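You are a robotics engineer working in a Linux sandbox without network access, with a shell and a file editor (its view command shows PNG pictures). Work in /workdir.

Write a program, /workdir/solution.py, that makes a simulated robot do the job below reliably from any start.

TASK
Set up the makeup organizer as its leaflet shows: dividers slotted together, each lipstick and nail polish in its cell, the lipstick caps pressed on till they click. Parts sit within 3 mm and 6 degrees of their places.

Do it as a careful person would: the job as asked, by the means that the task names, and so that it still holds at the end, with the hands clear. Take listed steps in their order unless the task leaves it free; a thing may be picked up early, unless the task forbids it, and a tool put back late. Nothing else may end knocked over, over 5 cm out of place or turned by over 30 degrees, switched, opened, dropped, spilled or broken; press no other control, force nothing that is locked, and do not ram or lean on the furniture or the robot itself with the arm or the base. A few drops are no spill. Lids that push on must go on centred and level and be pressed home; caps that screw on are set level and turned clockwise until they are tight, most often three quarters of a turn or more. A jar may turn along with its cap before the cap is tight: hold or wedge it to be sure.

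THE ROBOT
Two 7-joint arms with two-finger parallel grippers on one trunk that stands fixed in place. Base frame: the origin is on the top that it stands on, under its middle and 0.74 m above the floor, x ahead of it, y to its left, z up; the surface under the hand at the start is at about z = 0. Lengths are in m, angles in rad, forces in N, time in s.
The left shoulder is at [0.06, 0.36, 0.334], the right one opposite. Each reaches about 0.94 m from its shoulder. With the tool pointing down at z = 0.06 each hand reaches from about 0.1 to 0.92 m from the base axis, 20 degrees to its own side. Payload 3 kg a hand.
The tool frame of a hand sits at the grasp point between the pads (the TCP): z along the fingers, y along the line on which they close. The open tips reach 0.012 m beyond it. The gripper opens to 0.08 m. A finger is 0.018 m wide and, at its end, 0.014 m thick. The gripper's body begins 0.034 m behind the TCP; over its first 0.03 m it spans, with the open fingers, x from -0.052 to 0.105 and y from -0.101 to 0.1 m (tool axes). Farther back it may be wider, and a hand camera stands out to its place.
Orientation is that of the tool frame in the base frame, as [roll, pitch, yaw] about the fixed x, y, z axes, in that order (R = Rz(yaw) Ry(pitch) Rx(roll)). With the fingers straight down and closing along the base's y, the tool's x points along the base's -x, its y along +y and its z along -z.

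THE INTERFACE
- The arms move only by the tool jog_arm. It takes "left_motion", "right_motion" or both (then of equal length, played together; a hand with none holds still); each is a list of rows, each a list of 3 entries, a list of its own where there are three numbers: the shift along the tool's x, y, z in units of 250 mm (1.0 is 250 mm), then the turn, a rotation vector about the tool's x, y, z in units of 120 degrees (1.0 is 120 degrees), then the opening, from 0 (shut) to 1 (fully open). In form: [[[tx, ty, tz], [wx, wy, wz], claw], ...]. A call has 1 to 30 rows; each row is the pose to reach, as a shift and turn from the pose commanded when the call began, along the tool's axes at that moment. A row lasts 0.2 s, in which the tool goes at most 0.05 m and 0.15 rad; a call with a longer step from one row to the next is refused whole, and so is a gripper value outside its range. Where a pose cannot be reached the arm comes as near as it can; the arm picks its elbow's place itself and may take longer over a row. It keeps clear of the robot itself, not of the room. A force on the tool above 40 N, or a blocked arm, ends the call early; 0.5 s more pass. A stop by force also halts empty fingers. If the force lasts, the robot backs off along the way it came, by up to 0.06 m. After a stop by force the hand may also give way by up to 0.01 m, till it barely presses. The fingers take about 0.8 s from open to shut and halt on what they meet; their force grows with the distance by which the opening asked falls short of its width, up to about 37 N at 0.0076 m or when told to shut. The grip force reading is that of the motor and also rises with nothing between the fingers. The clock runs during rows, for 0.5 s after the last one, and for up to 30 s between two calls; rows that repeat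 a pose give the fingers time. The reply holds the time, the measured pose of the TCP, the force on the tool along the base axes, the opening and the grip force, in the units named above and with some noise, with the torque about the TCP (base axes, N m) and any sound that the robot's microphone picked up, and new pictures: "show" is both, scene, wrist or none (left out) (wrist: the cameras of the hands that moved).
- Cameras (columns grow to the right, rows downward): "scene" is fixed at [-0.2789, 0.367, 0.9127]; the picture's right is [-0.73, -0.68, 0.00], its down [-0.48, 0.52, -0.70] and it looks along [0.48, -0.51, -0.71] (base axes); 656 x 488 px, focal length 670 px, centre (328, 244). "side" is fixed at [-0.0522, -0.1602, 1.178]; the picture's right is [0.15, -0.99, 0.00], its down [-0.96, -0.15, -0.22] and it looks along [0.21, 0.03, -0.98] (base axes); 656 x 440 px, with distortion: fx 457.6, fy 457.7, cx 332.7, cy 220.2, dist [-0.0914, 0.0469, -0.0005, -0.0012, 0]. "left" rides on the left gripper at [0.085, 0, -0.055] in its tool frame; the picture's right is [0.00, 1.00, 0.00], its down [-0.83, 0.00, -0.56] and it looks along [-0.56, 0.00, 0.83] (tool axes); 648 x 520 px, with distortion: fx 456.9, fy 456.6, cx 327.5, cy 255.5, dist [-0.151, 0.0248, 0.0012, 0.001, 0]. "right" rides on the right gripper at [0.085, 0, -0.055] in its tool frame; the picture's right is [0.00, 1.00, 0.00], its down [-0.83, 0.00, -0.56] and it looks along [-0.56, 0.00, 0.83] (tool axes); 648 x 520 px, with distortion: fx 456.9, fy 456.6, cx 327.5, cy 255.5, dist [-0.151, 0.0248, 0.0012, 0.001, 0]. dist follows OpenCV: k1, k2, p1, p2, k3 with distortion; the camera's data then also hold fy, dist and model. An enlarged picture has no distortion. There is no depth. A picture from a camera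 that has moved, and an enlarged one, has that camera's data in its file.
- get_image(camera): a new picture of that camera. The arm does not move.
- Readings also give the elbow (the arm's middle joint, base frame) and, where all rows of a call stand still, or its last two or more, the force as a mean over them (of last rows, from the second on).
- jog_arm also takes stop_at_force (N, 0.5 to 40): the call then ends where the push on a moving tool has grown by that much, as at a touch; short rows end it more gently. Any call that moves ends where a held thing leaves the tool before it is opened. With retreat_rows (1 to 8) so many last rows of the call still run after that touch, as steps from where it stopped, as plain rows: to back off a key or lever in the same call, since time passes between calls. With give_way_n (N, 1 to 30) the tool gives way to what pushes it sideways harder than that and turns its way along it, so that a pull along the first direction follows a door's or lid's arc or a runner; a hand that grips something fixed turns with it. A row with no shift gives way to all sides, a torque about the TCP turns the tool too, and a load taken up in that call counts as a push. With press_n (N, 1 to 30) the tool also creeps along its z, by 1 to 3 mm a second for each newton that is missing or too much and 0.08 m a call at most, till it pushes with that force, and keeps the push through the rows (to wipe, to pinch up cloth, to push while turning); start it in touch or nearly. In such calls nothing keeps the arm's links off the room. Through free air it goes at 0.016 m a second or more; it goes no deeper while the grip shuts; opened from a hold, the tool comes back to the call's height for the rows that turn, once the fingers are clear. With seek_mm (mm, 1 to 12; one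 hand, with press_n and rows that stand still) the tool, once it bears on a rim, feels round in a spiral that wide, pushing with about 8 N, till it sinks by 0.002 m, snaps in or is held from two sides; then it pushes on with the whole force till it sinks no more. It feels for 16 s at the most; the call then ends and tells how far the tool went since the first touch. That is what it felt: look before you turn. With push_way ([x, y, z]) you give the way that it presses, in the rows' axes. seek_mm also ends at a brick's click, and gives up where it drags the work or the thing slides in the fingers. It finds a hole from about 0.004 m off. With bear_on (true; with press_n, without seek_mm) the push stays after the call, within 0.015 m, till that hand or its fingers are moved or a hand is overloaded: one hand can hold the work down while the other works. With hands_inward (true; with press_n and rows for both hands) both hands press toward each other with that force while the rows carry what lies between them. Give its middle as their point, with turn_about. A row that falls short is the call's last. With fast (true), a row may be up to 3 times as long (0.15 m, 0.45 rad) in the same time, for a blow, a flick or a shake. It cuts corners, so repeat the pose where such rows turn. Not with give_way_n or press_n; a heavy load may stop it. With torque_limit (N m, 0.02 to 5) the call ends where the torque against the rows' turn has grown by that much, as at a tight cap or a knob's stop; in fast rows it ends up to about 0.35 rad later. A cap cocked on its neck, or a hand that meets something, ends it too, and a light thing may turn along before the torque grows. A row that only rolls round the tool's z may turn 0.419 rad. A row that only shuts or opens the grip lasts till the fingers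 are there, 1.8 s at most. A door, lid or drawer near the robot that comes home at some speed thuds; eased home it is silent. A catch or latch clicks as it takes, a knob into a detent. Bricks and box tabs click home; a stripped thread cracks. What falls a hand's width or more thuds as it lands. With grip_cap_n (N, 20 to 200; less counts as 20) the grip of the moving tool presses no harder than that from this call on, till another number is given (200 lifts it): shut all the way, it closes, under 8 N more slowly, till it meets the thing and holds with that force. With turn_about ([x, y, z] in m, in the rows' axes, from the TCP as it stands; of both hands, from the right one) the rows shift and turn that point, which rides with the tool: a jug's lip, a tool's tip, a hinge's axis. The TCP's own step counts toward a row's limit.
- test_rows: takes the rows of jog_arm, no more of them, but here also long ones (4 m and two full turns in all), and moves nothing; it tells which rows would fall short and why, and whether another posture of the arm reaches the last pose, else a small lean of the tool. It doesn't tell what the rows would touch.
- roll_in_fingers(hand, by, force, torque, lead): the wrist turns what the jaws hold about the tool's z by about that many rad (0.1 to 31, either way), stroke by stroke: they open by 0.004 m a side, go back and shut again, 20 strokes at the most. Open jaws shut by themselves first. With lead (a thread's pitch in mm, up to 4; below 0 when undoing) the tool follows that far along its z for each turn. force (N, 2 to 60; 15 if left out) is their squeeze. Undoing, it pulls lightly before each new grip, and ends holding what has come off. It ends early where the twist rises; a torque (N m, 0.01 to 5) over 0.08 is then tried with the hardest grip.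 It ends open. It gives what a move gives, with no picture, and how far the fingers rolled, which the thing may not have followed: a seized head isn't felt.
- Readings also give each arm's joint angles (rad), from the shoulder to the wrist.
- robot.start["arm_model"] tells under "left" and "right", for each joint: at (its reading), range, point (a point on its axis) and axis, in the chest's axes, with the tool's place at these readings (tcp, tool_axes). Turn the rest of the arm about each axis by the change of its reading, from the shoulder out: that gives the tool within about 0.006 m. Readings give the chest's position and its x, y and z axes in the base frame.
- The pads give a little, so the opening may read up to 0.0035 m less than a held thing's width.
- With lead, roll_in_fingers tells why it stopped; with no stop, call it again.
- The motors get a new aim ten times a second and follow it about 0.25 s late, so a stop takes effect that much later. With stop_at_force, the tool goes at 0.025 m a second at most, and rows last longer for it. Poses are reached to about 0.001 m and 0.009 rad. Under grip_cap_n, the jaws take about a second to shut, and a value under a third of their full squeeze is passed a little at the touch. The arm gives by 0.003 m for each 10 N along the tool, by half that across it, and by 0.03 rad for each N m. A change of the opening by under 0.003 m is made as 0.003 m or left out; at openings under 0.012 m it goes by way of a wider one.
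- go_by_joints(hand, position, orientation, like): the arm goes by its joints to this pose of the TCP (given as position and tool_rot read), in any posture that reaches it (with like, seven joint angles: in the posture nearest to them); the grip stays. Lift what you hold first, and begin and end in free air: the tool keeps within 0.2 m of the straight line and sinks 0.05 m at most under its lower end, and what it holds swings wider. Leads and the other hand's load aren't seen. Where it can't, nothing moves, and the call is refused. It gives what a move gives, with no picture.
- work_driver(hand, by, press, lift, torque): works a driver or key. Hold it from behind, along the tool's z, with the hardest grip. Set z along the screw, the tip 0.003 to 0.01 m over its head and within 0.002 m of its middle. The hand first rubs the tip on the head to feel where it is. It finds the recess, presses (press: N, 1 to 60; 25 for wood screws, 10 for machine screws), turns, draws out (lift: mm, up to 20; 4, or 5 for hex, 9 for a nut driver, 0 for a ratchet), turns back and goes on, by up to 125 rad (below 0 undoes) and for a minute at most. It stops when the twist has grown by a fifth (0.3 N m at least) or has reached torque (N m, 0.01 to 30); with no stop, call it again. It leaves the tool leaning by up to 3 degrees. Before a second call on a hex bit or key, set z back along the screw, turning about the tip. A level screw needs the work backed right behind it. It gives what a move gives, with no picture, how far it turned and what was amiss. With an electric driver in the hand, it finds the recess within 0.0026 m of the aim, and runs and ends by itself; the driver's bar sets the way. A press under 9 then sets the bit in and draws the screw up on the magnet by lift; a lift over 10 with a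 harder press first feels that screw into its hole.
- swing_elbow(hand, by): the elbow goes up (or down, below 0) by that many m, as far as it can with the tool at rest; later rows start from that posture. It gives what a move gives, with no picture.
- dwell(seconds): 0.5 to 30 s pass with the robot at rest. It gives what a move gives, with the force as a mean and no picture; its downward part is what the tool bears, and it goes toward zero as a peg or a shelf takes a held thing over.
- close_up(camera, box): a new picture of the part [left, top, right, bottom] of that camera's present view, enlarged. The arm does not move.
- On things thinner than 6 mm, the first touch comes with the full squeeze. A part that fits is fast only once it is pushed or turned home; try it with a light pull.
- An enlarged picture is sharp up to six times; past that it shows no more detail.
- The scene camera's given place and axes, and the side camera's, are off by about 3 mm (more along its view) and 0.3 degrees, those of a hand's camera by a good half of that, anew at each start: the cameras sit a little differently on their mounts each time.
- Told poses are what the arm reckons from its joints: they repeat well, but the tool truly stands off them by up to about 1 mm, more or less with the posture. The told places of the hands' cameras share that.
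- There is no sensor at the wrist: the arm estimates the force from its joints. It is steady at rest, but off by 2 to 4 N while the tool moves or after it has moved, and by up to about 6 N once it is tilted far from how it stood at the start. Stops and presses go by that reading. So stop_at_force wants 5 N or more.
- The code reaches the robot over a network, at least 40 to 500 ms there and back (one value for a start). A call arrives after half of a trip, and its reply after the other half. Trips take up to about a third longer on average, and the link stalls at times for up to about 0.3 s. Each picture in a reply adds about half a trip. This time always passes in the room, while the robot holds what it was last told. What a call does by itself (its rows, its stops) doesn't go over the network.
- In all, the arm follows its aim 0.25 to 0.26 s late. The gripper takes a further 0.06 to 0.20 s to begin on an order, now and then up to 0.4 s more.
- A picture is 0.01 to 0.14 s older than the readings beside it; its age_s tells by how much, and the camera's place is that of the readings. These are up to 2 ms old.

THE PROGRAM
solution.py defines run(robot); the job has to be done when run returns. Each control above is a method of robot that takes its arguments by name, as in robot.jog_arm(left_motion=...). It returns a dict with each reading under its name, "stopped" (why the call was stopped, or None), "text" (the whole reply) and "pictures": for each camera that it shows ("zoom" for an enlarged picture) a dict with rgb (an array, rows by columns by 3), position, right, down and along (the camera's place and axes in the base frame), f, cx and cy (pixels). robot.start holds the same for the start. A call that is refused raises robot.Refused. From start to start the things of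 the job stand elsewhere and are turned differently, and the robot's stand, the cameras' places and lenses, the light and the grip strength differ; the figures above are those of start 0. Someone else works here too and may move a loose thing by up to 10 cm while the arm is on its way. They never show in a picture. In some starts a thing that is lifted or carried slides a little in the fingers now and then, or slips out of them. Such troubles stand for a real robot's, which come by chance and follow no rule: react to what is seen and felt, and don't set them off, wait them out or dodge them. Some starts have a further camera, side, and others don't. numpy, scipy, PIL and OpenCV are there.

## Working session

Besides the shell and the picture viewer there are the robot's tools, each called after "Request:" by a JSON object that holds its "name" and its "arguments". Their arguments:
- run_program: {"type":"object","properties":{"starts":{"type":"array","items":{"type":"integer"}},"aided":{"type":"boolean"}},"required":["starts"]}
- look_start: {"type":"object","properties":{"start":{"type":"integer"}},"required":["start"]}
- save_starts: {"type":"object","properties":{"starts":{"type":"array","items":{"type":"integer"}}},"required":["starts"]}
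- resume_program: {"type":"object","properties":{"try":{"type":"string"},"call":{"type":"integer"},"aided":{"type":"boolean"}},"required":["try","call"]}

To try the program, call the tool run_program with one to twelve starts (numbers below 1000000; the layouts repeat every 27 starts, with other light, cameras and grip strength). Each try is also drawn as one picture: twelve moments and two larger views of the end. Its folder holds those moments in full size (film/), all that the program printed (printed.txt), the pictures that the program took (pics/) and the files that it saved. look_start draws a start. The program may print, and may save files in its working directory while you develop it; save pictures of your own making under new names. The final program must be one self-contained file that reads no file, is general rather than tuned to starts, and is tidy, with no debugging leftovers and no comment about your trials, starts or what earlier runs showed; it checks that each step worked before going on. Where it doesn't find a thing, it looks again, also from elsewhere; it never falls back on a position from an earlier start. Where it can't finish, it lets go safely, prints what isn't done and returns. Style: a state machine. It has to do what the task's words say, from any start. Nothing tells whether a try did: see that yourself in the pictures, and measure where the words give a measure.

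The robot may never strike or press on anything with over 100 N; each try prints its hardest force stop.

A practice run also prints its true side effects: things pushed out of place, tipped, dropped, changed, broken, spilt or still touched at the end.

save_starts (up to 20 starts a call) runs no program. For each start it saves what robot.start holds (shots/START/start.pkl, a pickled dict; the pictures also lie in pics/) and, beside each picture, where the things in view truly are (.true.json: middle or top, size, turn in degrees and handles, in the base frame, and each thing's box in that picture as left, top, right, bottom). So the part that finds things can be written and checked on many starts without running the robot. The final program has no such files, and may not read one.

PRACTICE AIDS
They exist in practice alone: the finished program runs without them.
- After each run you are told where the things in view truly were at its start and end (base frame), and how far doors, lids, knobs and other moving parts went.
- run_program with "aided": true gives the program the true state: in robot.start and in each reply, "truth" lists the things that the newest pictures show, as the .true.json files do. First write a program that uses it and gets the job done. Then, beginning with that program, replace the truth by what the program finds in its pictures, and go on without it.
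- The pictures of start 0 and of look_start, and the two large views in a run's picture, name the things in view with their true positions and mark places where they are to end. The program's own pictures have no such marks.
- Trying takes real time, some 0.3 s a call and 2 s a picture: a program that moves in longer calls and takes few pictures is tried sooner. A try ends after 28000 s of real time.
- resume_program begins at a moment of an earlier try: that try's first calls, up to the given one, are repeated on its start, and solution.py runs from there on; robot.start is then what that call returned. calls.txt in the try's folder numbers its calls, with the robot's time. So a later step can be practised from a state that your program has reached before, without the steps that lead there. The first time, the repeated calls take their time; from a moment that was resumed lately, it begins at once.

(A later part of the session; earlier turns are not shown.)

Request:
{"name": "run_program", "arguments": {"starts": [0,1,2,3,12,15,17,19,20,21,22,23], "aided": true}}

```text
start 0: the program ran to its end; ended at 1206 s after 702 calls; force stops 0; side effects: none; picture: runs/022_start0/film.png
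truly, at the start (base frame, m): makeup organizer middle [0.223, -0.211, 0.017], turned 176.0 degrees; long divider middle [0.37, 0.174, 0.022], turned -90.0 degrees; short divider middle [0.33, 0.174, 0.022], turned -90.0 degrees; short divider middle [0.29, 0.174, 0.022], turned -90.0 degrees; short divider middle [0.25, 0.174, 0.022], turned -90.0 degrees; red lipstick middle [0.301, -0.115, 0.033], turned 129.0 degrees; red nail polish middle [0.393, -0.152, 0.036], turned -4.0 degrees; pink lipstick middle [0.553, -0.507, 0.033], turned 6.0 degrees; pink nail polish middle [0.22, -0.526, 0.036], turned 25.0 degrees; orange lipstick middle [0.094, -0.17, 0.033], turned -32.0 degrees; orange nail polish middle [0.332, -0.471, 0.036], turned -71.0 degrees; purple lipstick middle [0.374, -0.276, 0.033], turned -32.0 degrees; purple nail polish middle [0.284, -0.346, 0.036], turned 152.0 degrees; lipstick cap middle [0.303, 0.005, 0.012], turned -3.0 degrees; lipstick cap middle [0.357, -0.082, 0.012], turned -132.0 degrees; lipstick cap middle [0.356, -0.332, 0.012], turned -12.0 degrees
truly, at the end (base frame, m): makeup organizer middle [0.222, -0.211, 0.017], turned 176.0 degrees; long divider middle [0.222, -0.207, 0.024], turned -4.0 degrees; short divider middle [0.222, -0.211, 0.024], turned -94.0 degrees; short divider middle [0.262, -0.214, 0.024], turned -94.0 degrees; short divider middle [0.182, -0.209, 0.024], turned -94.0 degrees; red lipstick middle [0.283, -0.196, 0.043], turned -9.0 degrees; red nail polish middle [0.393, -0.152, 0.036], turned -4.0 degrees; pink lipstick middle [0.243, -0.193, 0.043], turned 49.0 degrees; pink nail polish middle [0.22, -0.526, 0.036], turned 25.0 degrees; orange lipstick middle [0.205, -0.188, 0.043], turned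 -51.0 degrees; orange nail polish middle [0.332, -0.471, 0.036], turned -71.0 degrees; purple lipstick middle [0.164, -0.186, 0.043], turned -96.0 degrees; purple nail polish middle [0.284, -0.346, 0.036], turned 152.0 degrees; lipstick cap middle [0.243, -0.193, 0.063], turned 142.0 degrees; lipstick cap middle [0.164, -0.186, 0.065], turned 8.0 degrees; lipstick cap middle [0.283, -0.196, 0.063], turned 40.0 degrees
setback: the short divider did not go in
setback: the short divider did not go in
setback: the right arm found no way
setback: the right arm found no way
setback: the lipstick cap did not go in
setback: no way to press the cap of the purple lipstick
setback: no way to press the cap of the purple lipstick
setback: no way to press the cap of the purple lipstick
setback: no way to press the cap of the purple lipstick
setback: no way to press the cap of the purple lipstick
setback: no way to press the cap of the purple lipstick
setback: no way to press the cap of the purple lipstick
END stopped by dev hook
END t=1205 real=1751 setbacks=12

start 1: the program ran to its end; ended at 1536 s after 705 calls; force stops 0; side effects: mk cap2 is still touched; picture: runs/022_start1/film.png
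truly, at the start (base frame, m): makeup organizer middle [0.232, -0.134, 0.017], turned -9.0 degrees; long divider middle [0.4, 0.158, 0.022], turned -127.0 degrees; short divider middle [0.368, 0.182, 0.022], turned -127.0 degrees; short divider middle [0.336, 0.206, 0.022], turned -127.0 degrees; short divider middle [0.303, 0.23, 0.022], turned -127.0 degrees; red lipstick middle [0.552, -0.437, 0.033], turned -24.0 degrees; red nail polish middle [0.388, -0.28, 0.036], turned -120.0 degrees; pink lipstick middle [0.177, 0.076, 0.033], turned -46.0 degrees; pink nail polish middle [0.257, -0.015, 0.036], turned -42.0 degrees; orange lipstick middle [0.303, -0.236, 0.033], turned -138.0 degrees; orange nail polish middle [0.438, -0.074, 0.036], turned -99.0 degrees; purple lipstick middle [0.404, -0.015, 0.033], turned -27.0 degrees; purple nail polish middle [0.42, -0.444, 0.036], turned 166.0 degrees; lipstick cap middle [0.21, -0.33, 0.012], turned 80.0 degrees; lipstick cap middle [0.302, -0.418, 0.012], turned 13.0 degrees; lipstick cap middle [0.072, -0.117, 0.012], turned 18.0 degrees
truly, at the end (base frame, m): makeup organizer middle [0.279, -0.099, 0.017], turned -9.0 degrees; long divider middle [0.279, -0.104, 0.024], turned 171.0 degrees; short divider middle [0.279, -0.099, 0.024], turned 81.0 degrees; short divider middle [0.24, -0.093, 0.024], turned 81.0 degrees; short divider middle [0.319, -0.106, 0.024], turned 81.0 degrees; red lipstick middle [0.217, -0.111, 0.043], turned 11.0 degrees; red nail polish middle [0.388, -0.28, 0.036], turned -120.0 degrees; pink lipstick middle [0.256, -0.117, 0.043], turned -85.0 degrees; pink nail polish middle [0.257, -0.015, 0.036], turned -42.0 degrees; orange lipstick middle [0.297, -0.123, 0.043], turned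 108.0 degrees; orange nail polish middle [0.438, -0.074, 0.036], turned -99.0 degrees; purple lipstick middle [0.337, -0.13, 0.043], turned -156.0 degrees; purple nail polish middle [0.42, -0.444, 0.036], turned 166.0 degrees; lipstick cap middle [0.297, -0.123, 0.063], turned -39.0 degrees; lipstick cap middle [0.256, -0.117, 0.063], turned -33.0 degrees; lipstick cap middle [0.34, -0.135, 0.18], turned -51.0 degrees
setback: the views of the tray disagree
setback: the lipstick cap did not go in
setback: the lipstick cap did not go in
setback: the lipstick cap did not go in
setback: the lipstick cap did not go in
setback: the lipstick cap did not go in
setback: the lipstick cap did not go in
setback: the lipstick cap did not go in
setback: no way to put down the lipstick cap
setback: no way to put down the lipstick cap
setback: no way to put down the lipstick cap
setback: no way to put down the lipstick cap
END stopped by dev hook
END t=1530 real=2030 setbacks=12

start 2: the program ran to its end; ended at 1450 s after 801 calls; force stops 0; side effects: none; picture: runs/022_start2/film.png
truly, at the start (base frame, m): makeup organizer middle [0.299, -0.044, 0.017], turned 81.0 degrees; long divider middle [0.416, 0.136, 0.022], turned -118.0 degrees; short divider middle [0.38, 0.155, 0.022], turned -118.0 degrees; short divider middle [0.345, 0.173, 0.022], turned -118.0 degrees; short divider middle [0.309, 0.192, 0.022], turned -118.0 degrees; red lipstick middle [0.377, -0.434, 0.033], turned -173.0 degrees; red nail polish middle [0.287, -0.362, 0.036], turned 64.0 degrees; pink lipstick middle [0.152, -0.227, 0.033], turned -91.0 degrees; pink nail polish middle [0.461, -0.145, 0.036], turned -63.0 degrees; orange lipstick middle [0.382, -0.584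, 0.033], turned 165.0 degrees; orange nail polish middle [0.627, -0.397, 0.036], turned -27.0 degrees; purple lipstick middle [0.141, -0.465, 0.033], turned -19.0 degrees; purple nail polish middle [0.237, -0.191, 0.036], turned -138.0 degrees; lipstick cap middle [0.266, -0.424, 0.012], turned -74.0 degrees; lipstick cap middle [0.273, -0.571, 0.012], turned 143.0 degrees; lipstick cap middle [0.421, -0.283, 0.012], turned -141.0 degrees
truly, at the end (base frame, m): makeup organizer middle [0.299, -0.045, 0.017], turned 81.0 degrees; long divider middle [0.303, -0.045, 0.024], turned -99.0 degrees; short divider middle [0.305, -0.005, 0.024], turned 171.0 degrees; short divider middle [0.292, -0.084, 0.024], turned 172.0 degrees; short divider middle [0.298, -0.045, 0.024], turned 172.0 degrees; red lipstick middle [0.309, -0.108, 0.043], turned -92.0 degrees; red nail polish middle [0.273, -0.102, 0.046], turned -8.0 degrees; pink lipstick middle [0.316, -0.068, 0.043], turned 171.0 degrees; pink nail polish middle [0.279, -0.062, 0.046], turned -9.0 degrees; orange lipstick middle [0.321, -0.028, 0.043], turned -98.0 degrees; orange nail polish middle [0.286, -0.023, 0.046], turned -99.0 degrees; purple lipstick middle [0.328, 0.013, 0.043], turned 62.0 degrees; purple nail polish middle [0.292, 0.017, 0.046], turned 171.0 degrees; lipstick cap middle [0.309, -0.108, 0.063], turned 35.0 degrees; lipstick cap middle [0.328, 0.013, 0.063], turned 48.0 degrees; lipstick cap middle [0.316, -0.068, 0.063], turned 50.0 degrees
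setback: the lipstick cap did not go in
setback: the lipstick cap did not go in
END t=1450 real=1950 setbacks=2

start 3: the program ran to its end; ended at 1573 s after 898 calls; force stops 0; side effects: mk polish2 is still touched; picture: runs/022_start3/film.png
truly, at the start (base frame, m): makeup organizer middle [0.288, -0.088, 0.017], turned -63.0 degrees; long divider middle [0.428, 0.22, 0.022], turned -118.0 degrees; short divider middle [0.393, 0.239, 0.022], turned -118.0 degrees; short divider middle [0.357, 0.258, 0.022], turned -118.0 degrees; short divider middle [0.322, 0.277, 0.022], turned -118.0 degrees; red lipstick middle [0.487, 0.043, 0.033], turned -20.0 degrees; red nail polish middle [0.309, -0.281, 0.036], turned -169.0 degrees; pink lipstick middle [0.139, 0.001, 0.033], turned -70.0 degrees; pink nail polish middle [0.267, -0.356, 0.036], turned 97.0 degrees; orange lipstick middle [0.42, -0.102, 0.033], turned 140.0 degrees; orange nail polish middle [0.253, -0.421, 0.036], turned 1.0 degrees; purple lipstick middle [0.243, -0.281, 0.033], turned 135.0 degrees; purple nail polish middle [0.413, -0.011, 0.036], turned 169.0 degrees; lipstick cap middle [0.148, 0.073, 0.012], turned 156.0 degrees; lipstick cap middle [0.142, -0.177, 0.012], turned 16.0 degrees; lipstick cap middle [0.078, -0.228, 0.012], turned 139.0 degrees
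truly, at the end (base frame, m): makeup organizer middle [0.288, -0.088, 0.017], turned -63.0 degrees; long divider middle [0.284, -0.091, 0.024], turned 117.0 degrees; short divider middle [0.269, -0.053, 0.024], turned 27.0 degrees; short divider middle [0.288, -0.089, 0.024], turned 27.0 degrees; short divider middle [0.306, -0.124, 0.024], turned 28.0 degrees; red lipstick middle [0.243, -0.043, 0.043], turned -83.0 degrees; red nail polish middle [0.275, -0.027, 0.046], turned 118.0 degrees; pink lipstick middle [0.261, -0.08, 0.043], turned 78.0 degrees; pink nail polish middle [0.292, -0.064, 0.046], turned 117.0 degrees; orange lipstick middle [0.28, -0.115, 0.043], turned 33.0 degrees; orange nail polish middle [0.31, -0.098, 0.072], turned 27.0 degrees; purple lipstick middle [0.299, -0.152, 0.043], turned 43.0 degrees; purple nail polish middle [0.413, -0.011, 0.036], turned 169.0 degrees; lipstick cap middle [0.28, -0.115, 0.063], turned -76.0 degrees; lipstick cap middle [0.261, -0.08, 0.063], turned -34.0 degrees; lipstick cap middle [0.299, -0.152, 0.063], turned -49.0 degrees
setback: the hand met something above the lipstick cap
setback: the hand met something above the lipstick cap
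setback: the pink nail polish did not go in
setback: the pink nail polish did not go in
setback: the pink nail polish did not go in
setback: the pink nail polish did not go in
setback: the pink nail polish did not go in
setback: the orange nail polish did not go in
setback: the orange nail polish did not go in
setback: the orange nail polish did not go in
setback: the orange nail polish did not go in
setback: the orange nail polish did not go in
END stopped by dev hook
END t=1573 real=2193 setbacks=12

start 12: the program ran to its end; ended at 1583 s after 863 calls; force stops 0; side effects: none; picture: runs/022_start12/film.png
truly, at the start (base frame, m): makeup organizer middle [0.232, 0.086, 0.017], turned 24.0 degrees; long divider middle [0.462, 0.259, 0.022], turned -94.0 degrees; short divider middle [0.422, 0.261, 0.022], turned -94.0 degrees; short divider middle [0.382, 0.264, 0.022], turned -94.0 degrees; short divider middle [0.343, 0.267, 0.022], turned -94.0 degrees; red lipstick middle [0.307, -0.069, 0.033], turned 93.0 degrees; red nail polish middle [0.226, -0.328, 0.036], turned 14.0 degrees; pink lipstick middle [0.068, -0.083, 0.033], turned -134.0 degrees; pink nail polish middle [0.213, -0.468, 0.036], turned -86.0 degrees; orange lipstick middle [0.428, -0.474, 0.033], turned -13.0 degrees; orange nail polish middle [0.416, -0.255, 0.036], turned 143.0 degrees; purple lipstick middle [0.364, -0.326, 0.033], turned -144.0 degrees; purple nail polish middle [0.373, -0.401, 0.036], turned 48.0 degrees; lipstick cap middle [0.398, 0.005, 0.012], turned -101.0 degrees; lipstick cap middle [0.342, -0.132, 0.012], turned -166.0 degrees; lipstick cap middle [0.22, -0.042, 0.012], turned 54.0 degrees
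truly, at the end (base frame, m): makeup organizer middle [0.233, 0.086, 0.017], turned 24.0 degrees; long divider middle [0.234, 0.083, 0.024], turned 24.0 degrees; short divider middle [0.269, 0.103, 0.024], turned 114.0 degrees; short divider middle [0.196, 0.071, 0.024], turned 114.0 degrees; short divider middle [0.233, 0.087, 0.024], turned 114.0 degrees; red lipstick middle [0.186, 0.043, 0.043], turned 72.0 degrees; red nail polish middle [0.171, 0.077, 0.046], turned -67.0 degrees; pink lipstick middle [0.223, 0.06, 0.043], turned -110.0 degrees; pink nail polish middle [0.209, 0.093, 0.046], turned -67.0 degrees; orange lipstick middle [0.26, 0.077, 0.043], turned -139.0 degrees; orange nail polish middle [0.245, 0.108, 0.046], turned -156.0 degrees; purple lipstick middle [0.296, 0.092, 0.043], turned 135.0 degrees; purple nail polish middle [0.281, 0.125, 0.046], turned 114.0 degrees; lipstick cap middle [0.186, 0.043, 0.063], turned -22.0 degrees; lipstick cap middle [0.223, 0.06, 0.063], turned -6.0 degrees; lipstick cap middle [0.296, 0.092, 0.063], turned -36.0 degrees
setback: the hand met something above the lipstick cap
setback: the hand met something above the lipstick cap
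setback: the left arm found no way
setback: the left arm found no way
setback: the left arm found no way
setback: the left arm found no way
setback: the left arm found no way
setback: the left arm found no way
END t=1583 real=2129 setbacks=8

start 15: the program ran to its end; ended at 1152 s after 631 calls; force stops 0; side effects: none; picture: runs/022_start15/film.png
truly, at the start (base frame, m): makeup organizer middle [0.369, -0.114, 0.017], turned -92.0 degrees; long divider middle [0.353, 0.094, 0.022], turned -73.0 degrees; short divider middle [0.315, 0.082, 0.022], turned -73.0 degrees; short divider middle [0.277, 0.071, 0.022], turned -73.0 degrees; short divider middle [0.238, 0.059, 0.022], turned -73.0 degrees; red lipstick middle [0.249, -0.055, 0.033], turned -15.0 degrees; red nail polish middle [0.351, -0.339, 0.036], turned -85.0 degrees; pink lipstick middle [0.256, -0.103, 0.033], turned -43.0 degrees; pink nail polish middle [0.192, -0.35, 0.036], turned 11.0 degrees; orange lipstick middle [0.285, -0.479, 0.033], turned -125.0 degrees; orange nail polish middle [0.614, -0.295, 0.036], turned 112.0 degrees; purple lipstick middle [0.191, -0.141, 0.033], turned -55.0 degrees; purple nail polish middle [0.288, -0.334, 0.036], turned -37.0 degrees; lipstick cap middle [0.263, -0.228, 0.012], turned 24.0 degrees; lipstick cap middle [0.467, -0.113, 0.012], turned -141.0 degrees; lipstick cap middle [0.115, -0.237, 0.012], turned -140.0 degrees
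truly, at the end (base frame, m): makeup organizer middle [0.369, -0.114, 0.017], turned -92.0 degrees; long divider middle [0.365, -0.114, 0.024], turned -92.0 degrees; short divider middle [0.368, -0.115, 0.024], turned -2.0 degrees; short divider middle [0.371, -0.074, 0.024], turned -2.0 degrees; short divider middle [0.367, -0.154, 0.024], turned -2.0 degrees; red lipstick middle [0.351, -0.055, 0.043], turned 118.0 degrees; red nail polish middle [0.351, -0.339, 0.036], turned -85.0 degrees; pink lipstick middle [0.349, -0.093, 0.043], turned -30.0 degrees; pink nail polish middle [0.192, -0.35, 0.036], turned 11.0 degrees; orange lipstick middle [0.348, -0.133, 0.043], turned -52.0 degrees; orange nail polish middle [0.614, -0.295, 0.036], turned 112.0 degrees; purple lipstick middle [0.346, -0.174, 0.043], turned 77.0 degrees; purple nail polish middle [0.288, -0.334, 0.036], turned -37.0 degrees; lipstick cap middle [0.349, -0.093, 0.063], turned -46.0 degrees; lipstick cap middle [0.351, -0.055, 0.063], turned -37.0 degrees; lipstick cap middle [0.348, -0.133, 0.063], turned -60.0 degrees
setback: the hand met something above the lipstick cap
setback: no way to take the lipstick cap
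setback: no way to take the lipstick cap
setback: no way to take the lipstick cap
setback: no way to take the lipstick cap
setback: no way to take the lipstick cap
setback: no way to take the lipstick cap
setback: no way to take the lipstick cap
setback: no way to take the lipstick cap
setback: no way to take the lipstick cap
setback: no way to take the lipstick cap
setback: no way to take the lipstick cap
END stopped by dev hook
END t=1152 real=1614 setbacks=12

start 17: the program ran to its end; ended at 1795 s after 1068 calls; force stops 0; side effects: none; picture: runs/022_start17/film.png
truly, at the start (base frame, m): makeup organizer middle [0.276, -0.06, 0.017], turned -3.0 degrees; long divider middle [0.275, 0.089, 0.022], turned -114.0 degrees; short divider middle [0.238, 0.105, 0.022], turned -114.0 degrees; short divider middle [0.202, 0.121, 0.022], turned -114.0 degrees; short divider middle [0.165, 0.137, 0.022], turned -114.0 degrees; red lipstick middle [0.223, -0.178, 0.033], turned -12.0 degrees; red nail polish middle [0.521, -0.353, 0.036], turned 36.0 degrees; pink lipstick middle [0.343, -0.167, 0.033], turned 137.0 degrees; pink nail polish middle [0.342, -0.32, 0.036], turned 115.0 degrees; orange lipstick middle [0.048, -0.228, 0.033], turned -171.0 degrees; orange nail polish middle [0.337, -0.407, 0.036], turned -48.0 degrees; purple lipstick middle [0.366, 0.029, 0.033], turned -151.0 degrees; purple nail polish middle [0.348, -0.222, 0.036], turned 172.0 degrees; lipstick cap middle [0.161, -0.445, 0.012], turned 20.0 degrees; lipstick cap middle [0.253, -0.293, 0.012], turned -90.0 degrees; lipstick cap middle [0.376, -0.592, 0.012], turned 2.0 degrees
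truly, at the end (base frame, m): makeup organizer middle [0.278, -0.06, 0.017], turned -3.0 degrees; long divider middle [0.277, -0.064, 0.024], turned -3.0 degrees; short divider middle [0.238, -0.058, 0.024], turned 87.0 degrees; short divider middle [0.278, -0.06, 0.024], turned 87.0 degrees; short divider middle [0.317, -0.063, 0.024], turned 87.0 degrees; red lipstick middle [0.217, -0.077, 0.043], turned -136.0 degrees; red nail polish middle [0.218, -0.04, 0.046], turned 180.0 degrees; pink lipstick middle [0.257, -0.079, 0.043], turned 14.0 degrees; pink nail polish middle [0.258, -0.043, 0.046], turned 177.0 degrees; orange lipstick middle [0.298, -0.081, 0.043], turned 80.0 degrees; orange nail polish middle [0.298, -0.045, 0.046], turned -3.0 degrees; purple lipstick middle [0.336, -0.085, 0.043], turned -34.0 degrees; purple nail polish middle [0.338, -0.048, 0.046], turned -3.0 degrees; lipstick cap middle [0.336, -0.085, 0.063], turned -30.0 degrees; lipstick cap middle [0.257, -0.079, 0.063], turned -48.0 degrees; lipstick cap middle [0.217, -0.077, 0.063], turned 40.0 degrees
setback: the short divider did not go in
setback: the short divider did not go in
setback: the hand met something above the orange lipstick
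setback: the left arm found no way
setback: the hand met something above the lipstick cap
setback: the hand met something on its way to the lipstick cap
setback: the lipstick cap did not go in
setback: the lipstick cap did not go in
setback: the lipstick cap did not go in
setback: the lipstick cap did not go in
setback: the lipstick cap did not go in
END t=1795 real=2585 setbacks=11

start 19: the program ran to its end; ended at 1639 s after 865 calls; force stops 0; side effects: none; picture: runs/022_start19/film.png
truly, at the start (base frame, m): makeup organizer middle [0.276, -0.025, 0.017], turned 147.0 degrees; long divider middle [0.454, 0.131, 0.022], turned -94.0 degrees; short divider middle [0.414, 0.134, 0.022], turned -94.0 degrees; short divider middle [0.374, 0.137, 0.022], turned -94.0 degrees; short divider middle [0.334, 0.14, 0.022], turned -94.0 degrees; red lipstick middle [0.364, -0.281, 0.033], turned -5.0 degrees; red nail polish middle [0.354, -0.159, 0.036], turned -165.0 degrees; pink lipstick middle [0.195, -0.16, 0.033], turned 134.0 degrees; pink nail polish middle [0.569, -0.397, 0.036], turned -96.0 degrees; orange lipstick middle [0.324, -0.498, 0.033], turned -112.0 degrees; orange nail polish middle [0.417, -0.301, 0.036], turned 168.0 degrees; purple lipstick middle [0.193, -0.376, 0.033], turned 68.0 degrees; purple nail polish middle [0.257, -0.155, 0.036], turned -163.0 degrees; lipstick cap middle [0.188, -0.464, 0.012], turned 137.0 degrees; lipstick cap middle [0.413, -0.077, 0.012], turned -88.0 degrees; lipstick cap middle [0.453, -0.007, 0.012], turned 55.0 degrees
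truly, at the end (base frame, m): makeup organizer middle [0.278, -0.026, 0.017], turned 147.0 degrees; long divider middle [0.28, -0.022, 0.024], turned 147.0 degrees; short divider middle [0.278, -0.026, 0.024], turned -123.0 degrees; short divider middle [0.312, -0.047, 0.024], turned -123.0 degrees; short divider middle [0.244, -0.004, 0.024], turned -123.0 degrees; red lipstick middle [0.339, -0.042, 0.043], turned 7.0 degrees; red nail polish middle [0.32, -0.073, 0.046], turned -122.0 degrees; pink lipstick middle [0.309, -0.024, 0.043], turned -143.0 degrees; pink nail polish middle [0.273, -0.044, 0.056], turned -33.0 degrees; orange lipstick middle [0.272, 0.002, 0.043], turned 36.0 degrees; orange nail polish middle [0.417, -0.301, 0.036], turned 168.0 degrees; purple lipstick middle [0.238, 0.023, 0.043], turned 114.0 degrees; purple nail polish middle [0.257, -0.155, 0.036], turned -163.0 degrees; lipstick cap middle [0.272, 0.002, 0.063], turned 114.0 degrees; lipstick cap middle [0.309, -0.024, 0.063], turned -145.0 degrees; lipstick cap middle [0.238, 0.023, 0.063], turned 157.0 degrees
setback: the short divider did not go in
setback: the short divider did not go in
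setback: the right arm found no way
setback: things near the lipstick cap have moved
setback: the pink nail polish slipped out of the fingers
setback: things near the pink nail polish have moved
setback: things near the pink nail polish have moved
setback: things near the pink nail polish have moved
setback: things near the pink nail polish have moved
setback: things near the pink nail polish have moved
setback: the hand met something on its way to the pink nail polish
setback: things near the pink nail polish have moved
END stopped by dev hook
END t=1638 real=2319 setbacks=12

start 20: the program ran to its end; ended at 1841 s after 875 calls; force stops 0; side effects: none; picture: runs/022_start20/film.png
truly, at the start (base frame, m): makeup organizer middle [0.356, -0.2, 0.017], turned -96.0 degrees; long divider middle [0.397, 0.164, 0.022], turned -95.0 degrees; short divider middle [0.357, 0.168, 0.022], turned -95.0 degrees; short divider middle [0.317, 0.171, 0.022], turned -95.0 degrees; short divider middle [0.277, 0.174, 0.022], turned -95.0 degrees; red lipstick middle [0.618, -0.42, 0.033], turned -118.0 degrees; red nail polish middle [0.501, -0.415, 0.036], turned -21.0 degrees; pink lipstick middle [0.385, -0.075, 0.033], turned -9.0 degrees; pink nail polish middle [0.273, -0.334, 0.036], turned 18.0 degrees; orange lipstick middle [0.121, -0.146, 0.033], turned 169.0 degrees; orange nail polish middle [0.26, -0.03, 0.036], turned 150.0 degrees; purple lipstick middle [0.375, -0.376, 0.033], turned 128.0 degrees; purple nail polish middle [0.38, -0.444, 0.036], turned 74.0 degrees; lipstick cap middle [0.237, -0.193, 0.012], turned -164.0 degrees; lipstick cap middle [0.168, -0.111, 0.012], turned -109.0 degrees; lipstick cap middle [0.261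, -0.416, 0.012], turned -22.0 degrees
truly, at the end (base frame, m): makeup organizer middle [0.356, -0.2, 0.017], turned -96.0 degrees; long divider middle [0.352, -0.2, 0.024], turned -96.0 degrees; short divider middle [0.356, -0.2, 0.024], turned -5.0 degrees; short divider middle [0.352, -0.24, 0.024], turned -6.0 degrees; short divider middle [0.36, -0.16, 0.024], turned -6.0 degrees; red lipstick middle [0.342, -0.14, 0.043], turned 11.0 degrees; red nail polish middle [0.377, -0.142, 0.046], turned -8.0 degrees; pink lipstick middle [0.338, -0.179, 0.043], turned -74.0 degrees; pink nail polish middle [0.373, -0.183, 0.046], turned -5.0 degrees; orange lipstick middle [0.334, -0.218, 0.043], turned -166.0 degrees; orange nail polish middle [0.37, -0.221, 0.046], turned -5.0 degrees; purple lipstick middle [0.33, -0.256, 0.043], turned 123.0 degrees; purple nail polish middle [0.366, -0.261, 0.046], turned 85.0 degrees; lipstick cap middle [0.338, -0.179, 0.063], turned 68.0 degrees; lipstick cap middle [0.334, -0.218, 0.063], turned -51.0 degrees; lipstick cap middle [0.342, -0.14, 0.063], turned 40.0 degrees
setback: the hand met something above the lipstick cap
setback: the hand met something above the lipstick cap
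END t=1841 real=2460 setbacks=2

start 21: the program ran to its end; ended at 1396 s after 877 calls; force stops 0; side effects: none; picture: runs/022_start21/film.png
truly, at the start (base frame, m): makeup organizer middle [0.272, 0.025, 0.017], turned 0.0 degrees; long divider middle [0.376, 0.194, 0.022], turned -75.0 degrees; short divider middle [0.337, 0.183, 0.022], turned -75.0 degrees; short divider middle [0.299, 0.173, 0.022], turned -75.0 degrees; short divider middle [0.26, 0.162, 0.022], turned -75.0 degrees; red lipstick middle [0.369, -0.066, 0.033], turned 2.0 degrees; red nail polish middle [0.335, -0.125, 0.036], turned -114.0 degrees; pink lipstick middle [0.23, -0.082, 0.033], turned 163.0 degrees; pink nail polish middle [0.423, -0.487, 0.036], turned 13.0 degrees; orange lipstick middle [0.285, -0.252, 0.033], turned -9.0 degrees; orange nail polish middle [0.162, -0.427, 0.036], turned 54.0 degrees; purple lipstick middle [0.405, -0.207, 0.033], turned 58.0 degrees; purple nail polish middle [0.372, -0.381, 0.036], turned -66.0 degrees; lipstick cap middle [0.244, -0.193, 0.012], turned -33.0 degrees; lipstick cap middle [0.259, -0.434, 0.012], turned 14.0 degrees; lipstick cap middle [0.328, -0.502, 0.012], turned 26.0 degrees
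truly, at the end (base frame, m): makeup organizer middle [0.272, 0.025, 0.017], turned 0.0 degrees; long divider middle [0.272, 0.022, 0.024], turned 0.0 degrees; short divider middle [0.232, 0.026, 0.024], turned 90.0 degrees; short divider middle [0.312, 0.026, 0.024], turned 90.0 degrees; short divider middle [0.272, 0.026, 0.024], turned 90.0 degrees; red lipstick middle [0.212, 0.007, 0.043], turned 2.0 degrees; red nail polish middle [0.212, 0.042, 0.046], turned 178.0 degrees; pink lipstick middle [0.252, 0.006, 0.043], turned -137.0 degrees; pink nail polish middle [0.252, 0.041, 0.046], turned 90.0 degrees; orange lipstick middle [0.293, 0.005, 0.043], turned 51.0 degrees; orange nail polish middle [0.162, -0.427, 0.036], turned 54.0 degrees; purple lipstick middle [0.331, 0.005, 0.043], turned 148.0 degrees; purple nail polish middle [0.372, -0.381, 0.036], turned -66.0 degrees; lipstick cap middle [0.293, 0.005, 0.063], turned -12.0 degrees; lipstick cap middle [0.252, 0.006, 0.063], turned -43.0 degrees; lipstick cap middle [0.331, 0.005, 0.063], turned 60.0 degrees
setback: the short divider did not go in
setback: the short divider did not go in
setback: the lipstick cap did not go in
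setback: the lipstick cap did not go in
setback: the lipstick cap did not go in
setback: the lipstick cap did not go in
setback: the lipstick cap did not go in
setback: the lipstick cap did not go in
setback: the lipstick cap did not go in
setback: the lipstick cap did not go in
setback: the right arm found no way
setback: the hand met something on its way to the orange nail polish
END stopped by dev hook
END t=1396 real=2041 setbacks=12

start 22: the program ran to its end; ended at 1320 s after 785 calls; force stops 0; side effects: none; picture: runs/022_start22/film.png
truly, at the start (base frame, m): makeup organizer middle [0.386, 0.005, 0.017], turned 11.0 degrees; long divider middle [0.423, 0.255, 0.022], turned -104.0 degrees; short divider middle [0.384, 0.265, 0.022], turned -104.0 degrees; short divider middle [0.345, 0.274, 0.022], turned -104.0 degrees; short divider middle [0.307, 0.284, 0.022], turned -104.0 degrees; red lipstick middle [0.104, -0.23, 0.033], turned 145.0 degrees; red nail polish middle [0.35, 0.165, 0.036], turned -56.0 degrees; pink lipstick middle [0.44, -0.214, 0.033], turned -89.0 degrees; pink nail polish middle [0.319, -0.329, 0.036], turned -102.0 degrees; orange lipstick middle [0.154, -0.252, 0.033], turned -90.0 degrees; orange nail polish middle [0.203, -0.17, 0.036], turned -13.0 degrees; purple lipstick middle [0.294, -0.107, 0.033], turned -9.0 degrees; purple nail polish middle [0.402, -0.381, 0.036], turned -85.0 degrees; lipstick cap middle [0.333, -0.492, 0.012], turned -20.0 degrees; lipstick cap middle [0.53, -0.4, 0.012], turned 78.0 degrees; lipstick cap middle [0.367, -0.101, 0.012], turned -81.0 degrees
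truly, at the end (base frame, m): makeup organizer middle [0.385, 0.005, 0.017], turned 10.0 degrees; long divider middle [0.386, 0.001, 0.024], turned -170.0 degrees; short divider middle [0.385, 0.005, 0.024], turned 101.0 degrees; short divider middle [0.346, -0.002, 0.024], turned 101.0 degrees; short divider middle [0.424, 0.013, 0.024], turned 101.0 degrees; red lipstick middle [0.331, -0.026, 0.043], turned 5.0 degrees; red nail polish middle [0.323, 0.01, 0.046], turned -77.0 degrees; pink lipstick middle [0.37, -0.018, 0.043], turned -48.0 degrees; pink nail polish middle [0.362, 0.017, 0.046], turned -169.0 degrees; orange lipstick middle [0.409, -0.012, 0.043], turned -139.0 degrees; orange nail polish middle [0.402, 0.023, 0.046], turned -169.0 degrees; purple lipstick middle [0.447, -0.005, 0.043], turned 31.0 degrees; purple nail polish middle [0.441, 0.031, 0.046], turned 10.0 degrees; lipstick cap middle [0.331, -0.026, 0.063], turned 38.0 degrees; lipstick cap middle [0.37, -0.018, 0.063], turned -19.0 degrees; lipstick cap middle [0.447, -0.005, 0.063], turned 56.0 degrees
setback: the short divider did not go in
setback: the short divider did not go in
setback: the short divider did not go in
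setback: the short divider did not go in
END t=1320 real=1891 setbacks=4

start 23: the program ran to its end; ended at 1427 s after 838 calls; force stops 0; side effects: none; picture: runs/022_start23/film.png
truly, at the start (base frame, m): makeup organizer middle [0.314, -0.022, 0.017], turned 102.0 degrees; long divider middle [0.418, 0.163, 0.022], turned -85.0 degrees; short divider middle [0.378, 0.16, 0.022], turned -85.0 degrees; short divider middle [0.338, 0.156, 0.022], turned -85.0 degrees; short divider middle [0.299, 0.152, 0.022], turned -85.0 degrees; red lipstick middle [0.456, -0.108, 0.033], turned 136.0 degrees; red nail polish middle [0.369, -0.467, 0.036], turned -104.0 degrees; pink lipstick middle [0.343, -0.15, 0.033], turned -162.0 degrees; pink nail polish middle [0.267, -0.173, 0.036], turned -177.0 degrees; orange lipstick middle [0.205, -0.254, 0.033], turned -105.0 degrees; orange nail polish middle [0.184, -0.156, 0.036], turned -5.0 degrees; purple lipstick middle [0.454, -0.517, 0.033], turned -150.0 degrees; purple nail polish middle [0.515, -0.549, 0.036], turned -25.0 degrees; lipstick cap middle [0.271, -0.23, 0.012], turned 26.0 degrees; lipstick cap middle [0.336, -0.198, 0.012], turned 94.0 degrees; lipstick cap middle [0.469, -0.391, 0.012], turned 134.0 degrees
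truly, at the end (base frame, m): makeup organizer middle [0.314, -0.023, 0.017], turned 102.0 degrees; long divider middle [0.318, -0.022, 0.024], turned -78.0 degrees; short divider middle [0.323, -0.062, 0.024], turned -168.0 degrees; short divider middle [0.315, -0.023, 0.024], turned -168.0 degrees; short divider middle [0.306, 0.017, 0.024], turned -168.0 degrees; red lipstick middle [0.347, -0.077, 0.043], turned -92.0 degrees; red nail polish middle [0.312, -0.085, 0.046], turned -77.0 degrees; pink lipstick middle [0.339, -0.037, 0.043], turned -179.0 degrees; pink nail polish middle [0.303, -0.046, 0.046], turned -168.0 degrees; orange lipstick middle [0.33, 0.0, 0.043], turned 162.0 degrees; orange nail polish middle [0.295, -0.006, 0.046], turned 102.0 degrees; purple lipstick middle [0.322, 0.041, 0.043], turned -18.0 degrees; purple nail polish middle [0.286, 0.032, 0.046], turned 103.0 degrees; lipstick cap middle [0.322, 0.041, 0.063], turned 46.0 degrees; lipstick cap middle [0.339, -0.037, 0.063], turned 84.0 degrees; lipstick cap middle [0.33, 0.0, 0.063], turned 62.0 degrees
END t=1427 real=1940 setbacks=0
```

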